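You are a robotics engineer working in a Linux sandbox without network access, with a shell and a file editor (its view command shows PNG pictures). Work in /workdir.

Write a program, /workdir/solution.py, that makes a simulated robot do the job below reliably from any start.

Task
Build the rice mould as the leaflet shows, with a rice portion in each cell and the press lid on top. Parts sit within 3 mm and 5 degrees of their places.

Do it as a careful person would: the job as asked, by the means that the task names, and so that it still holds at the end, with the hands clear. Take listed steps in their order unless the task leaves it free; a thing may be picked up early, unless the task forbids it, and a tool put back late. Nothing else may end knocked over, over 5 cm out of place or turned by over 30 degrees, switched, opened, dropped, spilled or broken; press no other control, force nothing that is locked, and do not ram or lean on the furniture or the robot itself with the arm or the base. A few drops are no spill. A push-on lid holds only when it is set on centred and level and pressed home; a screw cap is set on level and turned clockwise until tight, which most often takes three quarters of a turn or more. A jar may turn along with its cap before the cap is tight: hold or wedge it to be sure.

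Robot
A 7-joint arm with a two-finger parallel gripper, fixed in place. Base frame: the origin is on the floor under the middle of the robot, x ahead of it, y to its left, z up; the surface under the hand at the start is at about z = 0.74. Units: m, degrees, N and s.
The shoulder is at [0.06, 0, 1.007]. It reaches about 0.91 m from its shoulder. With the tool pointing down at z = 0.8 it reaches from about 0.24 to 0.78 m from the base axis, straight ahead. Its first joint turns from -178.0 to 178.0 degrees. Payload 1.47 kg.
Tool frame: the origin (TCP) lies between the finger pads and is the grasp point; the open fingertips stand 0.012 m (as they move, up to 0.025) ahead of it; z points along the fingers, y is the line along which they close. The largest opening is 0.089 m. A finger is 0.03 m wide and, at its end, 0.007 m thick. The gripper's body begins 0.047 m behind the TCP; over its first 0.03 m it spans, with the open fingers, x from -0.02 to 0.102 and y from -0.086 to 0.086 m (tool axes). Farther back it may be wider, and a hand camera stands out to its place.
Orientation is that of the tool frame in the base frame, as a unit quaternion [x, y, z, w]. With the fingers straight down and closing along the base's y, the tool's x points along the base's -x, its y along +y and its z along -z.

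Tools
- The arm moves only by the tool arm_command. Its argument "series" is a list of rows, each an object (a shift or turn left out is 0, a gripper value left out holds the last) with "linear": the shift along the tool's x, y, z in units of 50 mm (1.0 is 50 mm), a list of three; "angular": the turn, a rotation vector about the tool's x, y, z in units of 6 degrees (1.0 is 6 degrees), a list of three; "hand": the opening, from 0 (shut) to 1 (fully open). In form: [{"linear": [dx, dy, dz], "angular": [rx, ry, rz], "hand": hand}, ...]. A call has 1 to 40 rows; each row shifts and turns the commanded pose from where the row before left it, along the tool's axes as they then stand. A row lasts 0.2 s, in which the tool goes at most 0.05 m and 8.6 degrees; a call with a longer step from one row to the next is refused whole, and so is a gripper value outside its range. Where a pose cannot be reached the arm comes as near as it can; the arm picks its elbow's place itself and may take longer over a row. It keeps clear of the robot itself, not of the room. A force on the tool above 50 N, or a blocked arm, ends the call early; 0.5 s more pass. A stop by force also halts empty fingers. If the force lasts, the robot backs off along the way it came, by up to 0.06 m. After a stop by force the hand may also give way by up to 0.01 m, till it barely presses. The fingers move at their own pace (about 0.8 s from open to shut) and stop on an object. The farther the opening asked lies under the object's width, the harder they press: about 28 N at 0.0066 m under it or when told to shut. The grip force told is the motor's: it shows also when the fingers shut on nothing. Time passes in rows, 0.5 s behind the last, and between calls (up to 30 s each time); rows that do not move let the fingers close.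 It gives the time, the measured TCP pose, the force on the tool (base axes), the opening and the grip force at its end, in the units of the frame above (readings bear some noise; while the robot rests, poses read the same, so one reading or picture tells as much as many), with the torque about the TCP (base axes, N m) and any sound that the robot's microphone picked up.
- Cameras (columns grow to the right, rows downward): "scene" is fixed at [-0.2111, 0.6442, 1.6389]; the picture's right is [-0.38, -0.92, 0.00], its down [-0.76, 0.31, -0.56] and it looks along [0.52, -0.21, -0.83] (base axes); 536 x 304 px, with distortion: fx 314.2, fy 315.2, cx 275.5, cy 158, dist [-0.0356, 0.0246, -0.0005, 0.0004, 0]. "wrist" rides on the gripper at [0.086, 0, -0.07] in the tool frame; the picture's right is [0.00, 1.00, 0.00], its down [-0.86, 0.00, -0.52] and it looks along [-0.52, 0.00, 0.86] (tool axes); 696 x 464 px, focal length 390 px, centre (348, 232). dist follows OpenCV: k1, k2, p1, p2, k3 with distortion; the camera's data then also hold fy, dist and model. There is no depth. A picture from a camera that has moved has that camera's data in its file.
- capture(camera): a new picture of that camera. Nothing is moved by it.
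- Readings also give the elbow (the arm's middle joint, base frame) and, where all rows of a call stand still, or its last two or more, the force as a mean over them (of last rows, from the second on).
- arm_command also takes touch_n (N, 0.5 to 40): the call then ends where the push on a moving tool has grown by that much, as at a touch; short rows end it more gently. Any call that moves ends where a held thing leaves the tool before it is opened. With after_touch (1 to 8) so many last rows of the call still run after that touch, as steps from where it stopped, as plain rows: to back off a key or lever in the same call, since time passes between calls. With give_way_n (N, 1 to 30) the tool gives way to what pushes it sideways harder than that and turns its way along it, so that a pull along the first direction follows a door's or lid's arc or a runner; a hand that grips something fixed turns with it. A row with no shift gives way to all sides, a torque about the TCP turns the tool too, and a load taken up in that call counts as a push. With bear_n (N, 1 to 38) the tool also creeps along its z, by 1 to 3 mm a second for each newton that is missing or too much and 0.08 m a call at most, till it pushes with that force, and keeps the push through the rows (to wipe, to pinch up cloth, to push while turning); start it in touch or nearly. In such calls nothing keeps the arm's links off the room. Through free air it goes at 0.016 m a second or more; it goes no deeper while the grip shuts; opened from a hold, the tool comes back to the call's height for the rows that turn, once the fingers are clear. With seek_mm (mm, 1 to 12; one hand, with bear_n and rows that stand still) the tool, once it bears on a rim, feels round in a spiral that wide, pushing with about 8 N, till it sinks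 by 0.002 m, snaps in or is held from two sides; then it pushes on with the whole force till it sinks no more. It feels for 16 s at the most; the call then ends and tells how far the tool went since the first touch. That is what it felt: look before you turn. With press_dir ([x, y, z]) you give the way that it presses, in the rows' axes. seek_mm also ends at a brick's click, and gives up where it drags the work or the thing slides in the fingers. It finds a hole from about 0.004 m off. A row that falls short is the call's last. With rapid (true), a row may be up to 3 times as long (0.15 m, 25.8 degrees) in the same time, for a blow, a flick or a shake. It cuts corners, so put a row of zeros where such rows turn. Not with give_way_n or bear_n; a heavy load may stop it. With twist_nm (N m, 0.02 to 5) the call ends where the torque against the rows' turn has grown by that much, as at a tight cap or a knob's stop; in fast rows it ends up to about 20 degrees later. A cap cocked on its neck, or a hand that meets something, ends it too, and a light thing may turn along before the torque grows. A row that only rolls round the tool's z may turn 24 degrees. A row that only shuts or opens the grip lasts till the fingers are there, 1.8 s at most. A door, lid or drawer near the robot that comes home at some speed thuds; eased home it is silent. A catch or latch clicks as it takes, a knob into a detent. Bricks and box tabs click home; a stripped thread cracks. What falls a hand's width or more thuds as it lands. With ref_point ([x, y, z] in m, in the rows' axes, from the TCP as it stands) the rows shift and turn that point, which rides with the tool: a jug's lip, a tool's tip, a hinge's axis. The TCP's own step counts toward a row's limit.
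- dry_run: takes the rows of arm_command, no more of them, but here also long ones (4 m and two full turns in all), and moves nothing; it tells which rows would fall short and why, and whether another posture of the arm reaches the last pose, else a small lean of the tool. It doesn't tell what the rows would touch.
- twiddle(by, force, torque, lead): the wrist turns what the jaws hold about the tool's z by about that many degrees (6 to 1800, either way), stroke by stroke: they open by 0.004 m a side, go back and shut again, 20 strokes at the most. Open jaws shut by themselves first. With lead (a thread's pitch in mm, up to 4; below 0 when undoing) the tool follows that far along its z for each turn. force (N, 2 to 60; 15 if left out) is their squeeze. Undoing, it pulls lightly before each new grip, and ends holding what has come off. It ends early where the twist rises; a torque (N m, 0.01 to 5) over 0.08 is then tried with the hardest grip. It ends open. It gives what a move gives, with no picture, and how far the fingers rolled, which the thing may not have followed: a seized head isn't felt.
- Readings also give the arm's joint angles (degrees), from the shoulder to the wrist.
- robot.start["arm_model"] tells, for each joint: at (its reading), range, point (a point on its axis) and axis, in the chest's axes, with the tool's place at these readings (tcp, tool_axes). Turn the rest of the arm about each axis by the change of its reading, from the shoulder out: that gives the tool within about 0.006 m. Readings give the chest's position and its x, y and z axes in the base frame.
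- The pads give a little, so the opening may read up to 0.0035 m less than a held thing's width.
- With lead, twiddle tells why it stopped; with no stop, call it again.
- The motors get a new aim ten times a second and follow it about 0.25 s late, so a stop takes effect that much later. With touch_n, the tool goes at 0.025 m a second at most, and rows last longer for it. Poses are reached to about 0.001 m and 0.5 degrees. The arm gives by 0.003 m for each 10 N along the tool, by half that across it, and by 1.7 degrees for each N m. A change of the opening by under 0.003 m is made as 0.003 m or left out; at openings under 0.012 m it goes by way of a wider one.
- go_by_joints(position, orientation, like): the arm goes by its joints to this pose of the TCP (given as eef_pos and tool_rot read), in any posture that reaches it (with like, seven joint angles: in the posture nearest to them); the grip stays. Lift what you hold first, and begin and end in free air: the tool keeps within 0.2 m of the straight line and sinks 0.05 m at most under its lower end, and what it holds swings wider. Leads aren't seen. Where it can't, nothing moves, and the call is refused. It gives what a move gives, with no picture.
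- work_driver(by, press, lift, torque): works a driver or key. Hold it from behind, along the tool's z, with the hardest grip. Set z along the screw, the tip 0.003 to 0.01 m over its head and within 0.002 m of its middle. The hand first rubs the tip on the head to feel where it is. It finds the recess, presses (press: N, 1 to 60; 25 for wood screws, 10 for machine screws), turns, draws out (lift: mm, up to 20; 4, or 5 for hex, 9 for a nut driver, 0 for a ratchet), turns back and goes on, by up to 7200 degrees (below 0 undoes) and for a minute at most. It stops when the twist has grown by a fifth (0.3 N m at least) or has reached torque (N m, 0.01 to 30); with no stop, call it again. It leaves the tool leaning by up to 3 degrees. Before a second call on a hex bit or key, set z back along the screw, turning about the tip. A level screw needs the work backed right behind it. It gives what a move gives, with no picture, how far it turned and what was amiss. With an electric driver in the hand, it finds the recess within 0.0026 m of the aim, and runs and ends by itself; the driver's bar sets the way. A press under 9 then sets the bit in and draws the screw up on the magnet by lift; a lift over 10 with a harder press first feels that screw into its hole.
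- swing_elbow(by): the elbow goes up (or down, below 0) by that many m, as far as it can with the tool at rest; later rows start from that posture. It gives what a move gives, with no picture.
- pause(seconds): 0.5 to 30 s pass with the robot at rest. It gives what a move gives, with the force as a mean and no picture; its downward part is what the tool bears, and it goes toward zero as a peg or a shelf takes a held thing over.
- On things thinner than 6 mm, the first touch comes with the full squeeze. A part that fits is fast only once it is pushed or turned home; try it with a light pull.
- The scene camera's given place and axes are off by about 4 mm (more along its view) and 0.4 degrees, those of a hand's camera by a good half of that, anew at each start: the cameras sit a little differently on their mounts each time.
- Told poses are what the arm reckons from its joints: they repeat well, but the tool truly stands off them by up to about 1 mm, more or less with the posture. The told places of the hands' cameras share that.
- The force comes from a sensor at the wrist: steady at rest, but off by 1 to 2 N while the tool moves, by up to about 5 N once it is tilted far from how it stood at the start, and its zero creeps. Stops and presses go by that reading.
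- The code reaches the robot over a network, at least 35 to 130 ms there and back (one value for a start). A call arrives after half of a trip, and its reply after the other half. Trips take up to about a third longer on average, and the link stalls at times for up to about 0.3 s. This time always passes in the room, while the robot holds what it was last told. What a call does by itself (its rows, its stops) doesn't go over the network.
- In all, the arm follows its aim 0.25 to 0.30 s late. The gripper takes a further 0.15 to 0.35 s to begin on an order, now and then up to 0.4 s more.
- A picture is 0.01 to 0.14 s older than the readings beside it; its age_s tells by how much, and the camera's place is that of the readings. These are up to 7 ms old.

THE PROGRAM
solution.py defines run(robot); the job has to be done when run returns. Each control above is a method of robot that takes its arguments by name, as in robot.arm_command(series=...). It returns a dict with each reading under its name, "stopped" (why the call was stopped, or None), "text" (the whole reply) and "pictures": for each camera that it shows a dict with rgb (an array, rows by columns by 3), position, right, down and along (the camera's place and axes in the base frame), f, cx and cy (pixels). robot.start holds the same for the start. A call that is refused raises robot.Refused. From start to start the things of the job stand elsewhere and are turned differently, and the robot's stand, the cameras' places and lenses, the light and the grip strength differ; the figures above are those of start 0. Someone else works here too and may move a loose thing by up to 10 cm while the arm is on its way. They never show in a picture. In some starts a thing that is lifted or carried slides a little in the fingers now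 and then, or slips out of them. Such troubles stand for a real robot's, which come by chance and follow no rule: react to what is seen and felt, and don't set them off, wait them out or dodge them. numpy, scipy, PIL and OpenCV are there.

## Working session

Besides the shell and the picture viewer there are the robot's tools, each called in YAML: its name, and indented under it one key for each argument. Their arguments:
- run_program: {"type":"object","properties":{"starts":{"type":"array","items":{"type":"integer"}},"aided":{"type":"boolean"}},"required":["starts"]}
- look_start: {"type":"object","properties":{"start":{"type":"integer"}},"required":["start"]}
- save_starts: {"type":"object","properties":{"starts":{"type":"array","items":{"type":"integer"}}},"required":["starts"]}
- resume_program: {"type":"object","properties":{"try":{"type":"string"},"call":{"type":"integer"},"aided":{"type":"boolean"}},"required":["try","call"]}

Start 0 reads:
t: 0.0
eef_pos: [0.4601, 0.2155, 1.0217]
tool_rot: [0.001, 1.0, 0.0, 0.0]
wrist_force: [0.0, 0.0, 0.0]
ft_torque: [0.0, 0.0, 0.0]
grip_width: 0.0888
grasp_force: 0.0
joint angles: [28.2, -4.6, 0.1, 113.0, 0.0, 71.5, -151.6]
elbow: [0.0851, 0.014, 1.3031]
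chest position: [-0.0, 0.0, 1.0069]
chest axes: [[1.0, -0.0002, 0.0], [0.0002, 1.0, 0.0], [0.0, 0.0, 1.0]]
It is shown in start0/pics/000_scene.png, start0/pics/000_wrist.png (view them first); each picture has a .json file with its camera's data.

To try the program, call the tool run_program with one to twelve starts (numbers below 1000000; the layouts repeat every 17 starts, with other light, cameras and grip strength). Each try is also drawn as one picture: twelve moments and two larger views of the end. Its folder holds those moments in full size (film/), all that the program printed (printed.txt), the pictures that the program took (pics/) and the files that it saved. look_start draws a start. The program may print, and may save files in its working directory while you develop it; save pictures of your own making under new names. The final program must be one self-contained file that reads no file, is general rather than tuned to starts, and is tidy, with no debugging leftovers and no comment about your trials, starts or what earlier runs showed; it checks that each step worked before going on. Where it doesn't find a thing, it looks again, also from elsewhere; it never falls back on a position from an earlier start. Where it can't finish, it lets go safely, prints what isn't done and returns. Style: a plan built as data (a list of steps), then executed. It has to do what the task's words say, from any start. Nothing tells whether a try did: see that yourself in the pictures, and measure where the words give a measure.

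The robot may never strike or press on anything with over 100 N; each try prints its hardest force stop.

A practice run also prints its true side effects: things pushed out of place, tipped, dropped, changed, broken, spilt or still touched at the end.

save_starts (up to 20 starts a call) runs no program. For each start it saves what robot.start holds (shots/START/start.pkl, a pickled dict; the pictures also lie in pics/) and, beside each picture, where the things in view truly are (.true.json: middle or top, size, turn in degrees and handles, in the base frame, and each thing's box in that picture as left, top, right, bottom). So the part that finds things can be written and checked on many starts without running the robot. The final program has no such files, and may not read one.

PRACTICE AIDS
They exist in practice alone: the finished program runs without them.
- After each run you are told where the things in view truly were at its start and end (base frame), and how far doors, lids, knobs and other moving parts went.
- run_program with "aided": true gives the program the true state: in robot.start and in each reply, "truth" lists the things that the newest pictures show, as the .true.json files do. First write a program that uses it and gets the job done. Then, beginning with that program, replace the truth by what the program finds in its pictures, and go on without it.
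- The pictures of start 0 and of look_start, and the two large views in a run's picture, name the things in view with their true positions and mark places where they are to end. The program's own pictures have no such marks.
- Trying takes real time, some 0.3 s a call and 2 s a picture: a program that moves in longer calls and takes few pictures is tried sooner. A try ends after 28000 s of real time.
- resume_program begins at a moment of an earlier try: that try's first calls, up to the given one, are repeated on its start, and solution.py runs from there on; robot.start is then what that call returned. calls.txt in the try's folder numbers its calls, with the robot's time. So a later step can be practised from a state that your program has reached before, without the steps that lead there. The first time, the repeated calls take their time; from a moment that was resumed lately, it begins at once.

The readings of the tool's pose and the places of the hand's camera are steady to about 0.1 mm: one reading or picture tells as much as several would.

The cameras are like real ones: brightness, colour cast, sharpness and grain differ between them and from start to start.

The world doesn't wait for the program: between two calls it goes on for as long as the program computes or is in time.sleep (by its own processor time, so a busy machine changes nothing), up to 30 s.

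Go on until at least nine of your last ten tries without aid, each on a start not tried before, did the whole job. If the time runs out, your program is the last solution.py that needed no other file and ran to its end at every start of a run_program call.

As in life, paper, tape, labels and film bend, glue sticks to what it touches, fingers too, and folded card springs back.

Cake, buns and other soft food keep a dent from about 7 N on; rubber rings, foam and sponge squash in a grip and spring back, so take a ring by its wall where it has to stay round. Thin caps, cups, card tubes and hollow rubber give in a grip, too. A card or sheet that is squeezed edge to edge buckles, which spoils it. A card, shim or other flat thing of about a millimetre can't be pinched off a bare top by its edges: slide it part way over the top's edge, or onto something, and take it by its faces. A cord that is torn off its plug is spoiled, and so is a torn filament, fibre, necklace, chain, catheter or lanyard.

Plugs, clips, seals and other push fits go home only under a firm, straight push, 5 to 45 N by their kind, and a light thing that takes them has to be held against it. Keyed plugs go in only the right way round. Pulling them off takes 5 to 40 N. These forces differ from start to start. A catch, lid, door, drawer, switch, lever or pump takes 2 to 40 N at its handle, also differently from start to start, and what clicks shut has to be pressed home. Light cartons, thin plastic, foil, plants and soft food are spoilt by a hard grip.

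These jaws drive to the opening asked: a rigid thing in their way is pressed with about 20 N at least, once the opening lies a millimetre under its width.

```bash
cd /workdir; ls -laR . | head -50; cat start0/pics/*.json; nproc; free -g
```

```text
.:
total 16
drwxr-xr-x  4 agent agent 4096 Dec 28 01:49 .
drwxr-xr-x 22 root  root  4096 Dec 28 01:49 ..
drwxr-xr-x  2 agent agent 4096 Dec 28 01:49 pics
drwxr-xr-x  3 agent agent 4096 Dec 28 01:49 start0

./pics:
total 8
drwxr-xr-x 2 agent agent 4096 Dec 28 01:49 .
drwxr-xr-x 4 agent agent 4096 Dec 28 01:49 ..

./start0:
total 12
drwxr-xr-x 3 agent agent 4096 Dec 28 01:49 .
drwxr-xr-x 4 agent agent 4096 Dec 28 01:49 ..
drwxr-xr-x 2 agent agent 4096 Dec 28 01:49 pics

./start0/pics:
total 756
drwxr-xr-x 2 agent agent   4096 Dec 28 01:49 .
drwxr-xr-x 3 agent agent   4096 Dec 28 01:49 ..
-rw-r--r-- 1 agent agent    279 Jan  1  1970 000_scene.json
-rw-r--r-- 1 agent agent 282653 Jan  1  1970 000_scene.png
-rw-r--r-- 1 agent agent    192 Jan  1  1970 000_wrist.json
-rw-r--r-- 1 agent agent 467723 Jan  1  1970 000_wrist.png
{"position": [-0.2111, 0.6442, 1.6389], "right": [-0.3802, -0.9249, 0.0], "down": [-0.7638, 0.3139, -0.5639], "along": [0.5216, -0.2144, -0.8258], "f": 314.2, "cx": 275.5, "cy": 158.0, "fy": 315.2, "dist": [-0.0356, 0.0246, -0.0005, 0.0004, 0], "model": "radial", "age_s": 0.093}{"position": [0.3749, 0.2153, 1.092], "right": [-0.0004, 1.0, 0.0006], "down": [0.8561, -0.0, 0.5169], "along": [0.5169, 0.0007, -0.8561], "f": 389.6, "cx": 348.0, "cy": 232.0, "age_s": 0.029}2
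               total        used        free      shared  buff/cache   available
Mem:               3           0           3           0           0           3
Swap:              0           0           0
```

View /workdir/start0/pics/000_scene.png

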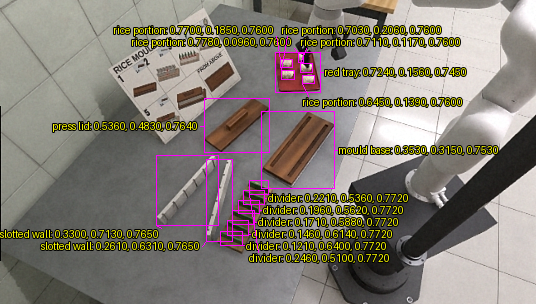

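View /workdir/start0/pics/000_wrist.png

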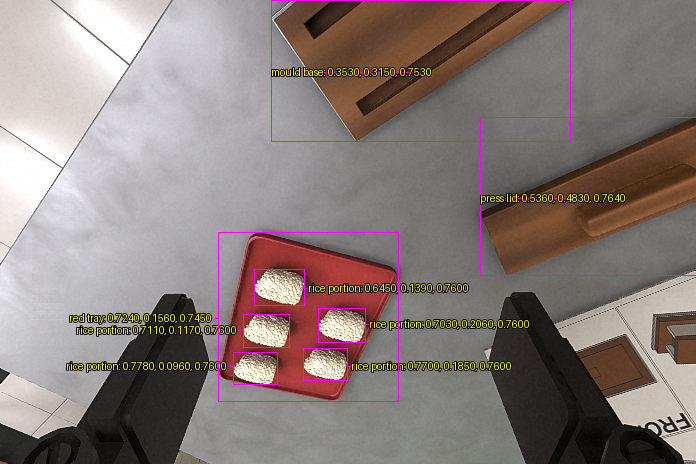

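save_starts:
  starts: [0,1,2,3,4,5,6,7,8,9,10,11,12,13,14,15,16]

```text
shots/0: start.pkl, pics/000_scene.true.json, pics/000_wrist.true.json
shots/1: start.pkl, pics/000_scene.true.json, pics/000_wrist.true.json
shots/2: start.pkl, pics/000_scene.true.json, pics/000_wrist.true.json
shots/3: start.pkl, pics/000_scene.true.json, pics/000_wrist.true.json
shots/4: start.pkl, pics/000_scene.true.json, pics/000_wrist.true.json
shots/5: start.pkl, pics/000_scene.true.json, pics/000_wrist.true.json
shots/6: start.pkl, pics/000_scene.true.json, pics/000_wrist.true.json
shots/7: start.pkl, pics/000_scene.true.json, pics/000_wrist.true.json
shots/8: start.pkl, pics/000_scene.true.json, pics/000_wrist.true.json
shots/9: start.pkl, pics/000_scene.true.json, pics/000_wrist.true.json
shots/10: start.pkl, pics/000_scene.true.json, pics/000_wrist.true.json
shots/11: start.pkl, pics/000_scene.true.json, pics/000_wrist.true.json
shots/12: start.pkl, pics/000_scene.true.json, pics/000_wrist.true.json
shots/13: start.pkl, pics/000_scene.true.json, pics/000_wrist.true.json
shots/14: start.pkl, pics/000_scene.true.json, pics/000_wrist.true.json
shots/15: start.pkl, pics/000_scene.true.json, pics/000_wrist.true.json
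shots/16: start.pkl, pics/000_scene.true.json, pics/000_wrist.true.json
```

```bash
cd /workdir; ls -R . | head -80; python3 -c "
import sys, numpy, scipy, cv2, PIL
print(sys.version, numpy.__version__, scipy.__version__, cv2.__version__, PIL.__version__)"; pip list 2>/dev/null
```

```text
.:
pics
shots
start0

./pics:

./shots:
0
1
10
11
12
13
14
15
16
2
3
4
5
6
7
8
9

./shots/0:
pics
start.pkl

./shots/0/pics:
000_scene.json
000_scene.png
000_scene.true.json
000_wrist.json
000_wrist.png
000_wrist.true.json

./shots/1:
pics
start.pkl

./shots/1/pics:
000_scene.json
000_scene.png
000_scene.true.json
000_wrist.json
000_wrist.png
000_wrist.true.json

./shots/10:
pics
start.pkl

./shots/10/pics:
000_scene.json
000_scene.png
000_scene.true.json
000_wrist.json
000_wrist.png
000_wrist.true.json

./shots/11:
pics
start.pkl

./shots/11/pics:
000_scene.json
000_scene.png
000_scene.true.json
000_wrist.json
000_wrist.png
000_wrist.true.json

./shots/12:
pics
start.pkl

./shots/12/pics:
000_scene.json
3.13.15 (main, Aug  5 2026, 12:25:43) [GCC 15.3.0] 2.3.5 1.16.1 4.12.0 12.3.0
```

```bash
cd /workdir; cat shots/0/pics/000_scene.true.json; echo; cat shots/0/pics/000_wrist.true.json; echo; python3 -c "
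import pickle
d=pickle.load(open('shots/0/start.pkl','rb'))
for k,v in d.items():
    if k=='pictures':
        for c,p in v.items(): print(c,{a:(b if a!='rgb' else b.shape) for a,b in p.items()})
    else: print(k,':',v)
"
python3 -c "
import cv2,numpy as np
ims=[cv2.imread(f'shots/{i}/pics/000_scene.png') for i in range(17)]
print([i.shape for i in ims])
print([cv2.imread(f'shots/{i}/pics/000_wrist.png').shape for i in range(17)])
"
```

```text
{"time_s": 0.0, "things": [{"name": "mould base", "centre": [0.353, 0.315, 0.753], "size": [0.304, 0.12, 0.026], "yaw": -56.0, "tilt": 0, "foot_top_z": [0.74, 0.766], "box": [261, 111, 334, 188]}, {"name": "slotted wall", "centre": [0.33, 0.713, 0.765], "size": [0.26, 0.012, 0.05], "yaw": -55.0, "tilt": 0, "foot_top_z": [0.74, 0.79], "box": [156, 155, 218, 225]}, {"name": "slotted wall", "centre": [0.261, 0.631, 0.765], "size": [0.26, 0.012, 0.05], "yaw": 149.0, "tilt": 0, "foot_top_z": [0.74, 0.79], "box": [206, 159, 232, 241]}, {"name": "divider", "centre": [0.121, 0.64, 0.772], "size": [0.004, 0.066, 0.04], "yaw": -46.0, "tilt": 0, "foot_top_z": [0.752, 0.792], "box": [220, 231, 242, 245]}, {"name": "divider", "centre": [0.146, 0.614, 0.772], "size": [0.004, 0.066, 0.04], "yaw": -46.0, "tilt": 0, "foot_top_z": [0.752, 0.792], "box": [227, 220, 248, 235]}, {"name": "divider", "centre": [0.171, 0.588, 0.772], "size": [0.004, 0.066, 0.04], "yaw": -46.0, "tilt": 0, "foot_top_z": [0.752, 0.792], "box": [232, 210, 254, 224]}, {"name": "divider", "centre": [0.196, 0.562, 0.772], "size": [0.004, 0.066, 0.04], "yaw": -46.0, "tilt": 0, "foot_top_z": [0.752, 0.792], "box": [238, 200, 259, 213]}, {"name": "divider", "centre": [0.221, 0.536, 0.772], "size": [0.004, 0.066, 0.04], "yaw": -46.0, "tilt": 0, "foot_top_z": [0.752, 0.792], "box":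 [243, 190, 264, 204]}, {"name": "divider", "centre": [0.246, 0.51, 0.772], "size": [0.004, 0.066, 0.04], "yaw": -46.0, "tilt": 0, "foot_top_z": [0.752, 0.792], "box": [249, 180, 268, 194]}, {"name": "rice portion", "centre": [0.645, 0.139, 0.76], "size": [0.033, 0.051, 0.033], "yaw": -18.0, "tilt": 0, "foot_top_z": [0.744, 0.777], "box": [302, 75, 314, 83]}, {"name": "rice portion", "centre": [0.711, 0.117, 0.76], "size": [0.033, 0.051, 0.033], "yaw": -18.0, "tilt": 0, "foot_top_z": [0.744, 0.777], "box": [300, 63, 312, 72]}, {"name": "rice portion", "centre": [0.778, 0.096, 0.76], "size": [0.033, 0.051, 0.033], "yaw": -18.0, "tilt": 0, "foot_top_z": [0.744, 0.777], "box": [298, 53, 303, 62]}, {"name": "rice portion", "centre": [0.703, 0.206, 0.76], "size": [0.033, 0.051, 0.033], "yaw": -18.0, "tilt": 0, "foot_top_z": [0.744, 0.777], "box": [281, 70, 294, 79]}, {"name": "rice portion", "centre": [0.77, 0.185, 0.76], "size": [0.033, 0.051, 0.033], "yaw": -18.0, "tilt": 0, "foot_top_z": [0.744, 0.777], "box": [280, 59, 292, 67]}, {"name": "press lid", "centre": [0.536, 0.483, 0.764], "size": [0.26, 0.082, 0.048], "yaw": 118.0, "tilt": 0, "foot_top_z": [0.74, 0.788], "box": [204, 98, 269, 152]}, {"name": "red tray", "centre": [0.724, 0.156, 0.745], "size": [0.24, 0.17, 0.011], "yaw": -18.0, "tilt": 0, "foot_top_z": [0.74, 0.751], "box": [275, 52, 320, 92]}]}
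{"time_s": 0.0, "things": [{"name": "mould base", "centre": [0.353, 0.315, 0.753], "size": [0.304, 0.12, 0.026], "yaw": -56.0, "tilt": 0, "foot_top_z": [0.74, 0.766], "box": [271, 0, 570, 141]}, {"name": "slotted wall", "centre": [0.33, 0.713, 0.765], "size": [0.26, 0.012, 0.05], "yaw": -55.0, "tilt": 0, "foot_top_z": [0.74, 0.79]}, {"name": "slotted wall", "centre": [0.261, 0.631, 0.765], "size": [0.26, 0.012, 0.05], "yaw": 149.0, "tilt": 0, "foot_top_z": [0.74, 0.79]}, {"name": "divider", "centre": [0.121, 0.64, 0.772], "size": [0.004, 0.066, 0.04], "yaw": -46.0, "tilt": 0, "foot_top_z": [0.752, 0.792]}, {"name": "divider", "centre": [0.146, 0.614, 0.772], "size": [0.004, 0.066, 0.04], "yaw": -46.0, "tilt": 0, "foot_top_z": [0.752, 0.792]}, {"name": "divider", "centre": [0.171, 0.588, 0.772], "size": [0.004, 0.066, 0.04], "yaw": -46.0, "tilt": 0, "foot_top_z": [0.752, 0.792]}, {"name": "divider", "centre": [0.196, 0.562, 0.772], "size": [0.004, 0.066, 0.04], "yaw": -46.0, "tilt": 0, "foot_top_z": [0.752, 0.792]}, {"name": "divider", "centre": [0.221, 0.536, 0.772], "size": [0.004, 0.066, 0.04], "yaw": -46.0, "tilt": 0, "foot_top_z": [0.752, 0.792]}, {"name": "divider", "centre": [0.246, 0.51, 0.772], "size": [0.004, 0.066, 0.04], "yaw": -46.0, "tilt": 0, "foot_top_z": [0.752, 0.792]}, {"name": "rice portion", "centre": [0.645, 0.139, 0.76], "size": [0.033, 0.051, 0.033], "yaw": -18.0, "tilt": 0, "foot_top_z": [0.744, 0.777], "box": [254, 269, 304, 305]}, {"name": "rice portion", "centre": [0.711, 0.117, 0.76], "size": [0.033, 0.051, 0.033], "yaw": -18.0, "tilt": 0, "foot_top_z": [0.744, 0.777], "box": [243, 314, 289, 347]}, {"name": "rice portion", "centre": [0.778, 0.096, 0.76], "size": [0.033, 0.051, 0.033], "yaw": -18.0, "tilt": 0, "foot_top_z": [0.744, 0.777], "box":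 [233, 352, 277, 384]}, {"name": "rice portion", "centre": [0.703, 0.206, 0.76], "size": [0.033, 0.051, 0.033], "yaw": -18.0, "tilt": 0, "foot_top_z": [0.744, 0.777], "box": [318, 308, 365, 342]}, {"name": "rice portion", "centre": [0.77, 0.185, 0.76], "size": [0.033, 0.051, 0.033], "yaw": -18.0, "tilt": 0, "foot_top_z": [0.744, 0.777], "box": [303, 348, 347, 380]}, {"name": "press lid", "centre": [0.536, 0.483, 0.764], "size": [0.26, 0.082, 0.048], "yaw": 118.0, "tilt": 0, "foot_top_z": [0.74, 0.788], "box": [480, 117, 696, 275]}, {"name": "red tray", "centre": [0.724, 0.156, 0.745], "size": [0.24, 0.17, 0.011], "yaw": -18.0, "tilt": 0, "foot_top_z": [0.74, 0.751], "box": [218, 232, 398, 401]}]}
stopped : None
text : t: 0.0
eef_pos: [0.4601, 0.2155, 1.0217]
tool_rot: [0.001, 1.0, 0.0, 0.0]
wrist_force: [0.0, 0.0, 0.0]
ft_torque: [0.0, 0.0, 0.0]
grip_width: 0.0888
grasp_force: 0.0
joint angles: [28.2, -4.6, 0.1, 113.0, 0.0, 71.5, -151.6]
elbow: [0.0851, 0.014, 1.3031]
chest position: [-0.0, 0.0, 1.0069]
chest axes: [[1.0, -0.0002, 0.0], [0.0002, 1.0, 0.0], [0.0, 0.0, 1.0]]
t : 0.0
eef_pos : [0.4601, 0.2155, 1.0217]
tool_rot : [0.001, 1.0, 0.0, 0.0]
wrist_force : [0.0, 0.0, 0.0]
ft_torque : [0.0, 0.0, 0.0]
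grip_width : 0.0888
grasp_force : 0.0
joint angles : [28.2, -4.6, 0.1, 113.0, 0.0, 71.5, -151.6]
elbow : [0.0851, 0.014, 1.3031]
chest position : [-0.0, 0.0, 1.0069]
chest axes : [[1.0, -0.0002, 0.0], [0.0002, 1.0, 0.0], [0.0, 0.0, 1.0]]
scene {'position': array([-0.2111,  0.6442,  1.6389]), 'right': array([-0.3802, -0.9249,  0.    ]), 'down': array([-0.7638,  0.3139, -0.5639]), 'along': array([ 0.5216, -0.2144, -0.8258]), 'f': 314.2, 'cx': 275.5, 'cy': 158.0, 'fy': 315.2, 'dist': array([-0.0356,  0.0246, -0.0005,  0.0004,  0.    ]), 'model': 'radial', 'age_s': 0.093, 'rgb': (304, 536, 3)}
wrist {'position': array([0.3749, 0.2153, 1.092 ]), 'right': array([-4.e-04,  1.e+00,  6.e-04]), 'down': array([ 0.8561, -0.    ,  0.5169]), 'along': array([ 5.169e-01,  7.000e-04, -8.561e-01]), 'f': 389.6, 'cx': 348.0, 'cy': 232.0, 'age_s': 0.029, 'rgb': (464, 696, 3)}
arm_model : {'at': [28.23, -4.58, 0.11, 113.05, -0.01, 71.53, -151.6], 'range': [[-175.0, 175.0], [-116.0, 118.0], [-175.0, 175.0], [-3.0, 181.0], [-175.0, 175.0], [-95.0, 178.0], [-175.0, 175.0]], 'point': [[0.06, 0.0, 0.0], [0.06, 0.0, 0.0], [0.0394, -0.0111, 0.2921], [0.0854, 0.0138, 0.2963], [0.393, 0.1796, 0.2613], [0.393, 0.1796, 0.2613], [0.4599, 0.2157, 0.1643]], 'axis': [[0.0, 0.0, 1.0], [-0.473, 0.8811, 0.0], [-0.0704, -0.0378, 0.9968], [-0.4746, 0.8802, -0.0001], [0.8349, 0.4501, -0.3168], [-0.4747, 0.8802, -0.0004], [0.0003, -0.0003, -1.0]], 'slides': [False, False, False, False, False, False, False], 'tcp': [0.46, 0.2156, 0.0145], 'tool_axes': [[-1.0, 0.001, -0.0003], [0.001, 1.0, -0.0003], [0.0003, -0.0003, -1.0]]}
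[(304, 536, 3), (304, 536, 3), (304, 536, 3), (304, 536, 3), (304, 536, 3), (304, 536, 3), (304, 536, 3), (304, 536, 3), (304, 536, 3), (304, 536, 3), (304, 536, 3), (304, 536, 3), (304, 536, 3), (304, 536, 3), (304, 536, 3), (304, 536, 3), (304, 536, 3)]
[(464, 696, 3), (464, 696, 3), (464, 696, 3), (464, 696, 3), (464, 696, 3), (464, 696, 3), (464, 696, 3), (464, 696, 3), (464, 696, 3), (464, 696, 3), (464, 696, 3), (464, 696, 3), (464, 696, 3), (464, 696, 3), (464, 696, 3), (464, 696, 3), (464, 696, 3)]
```

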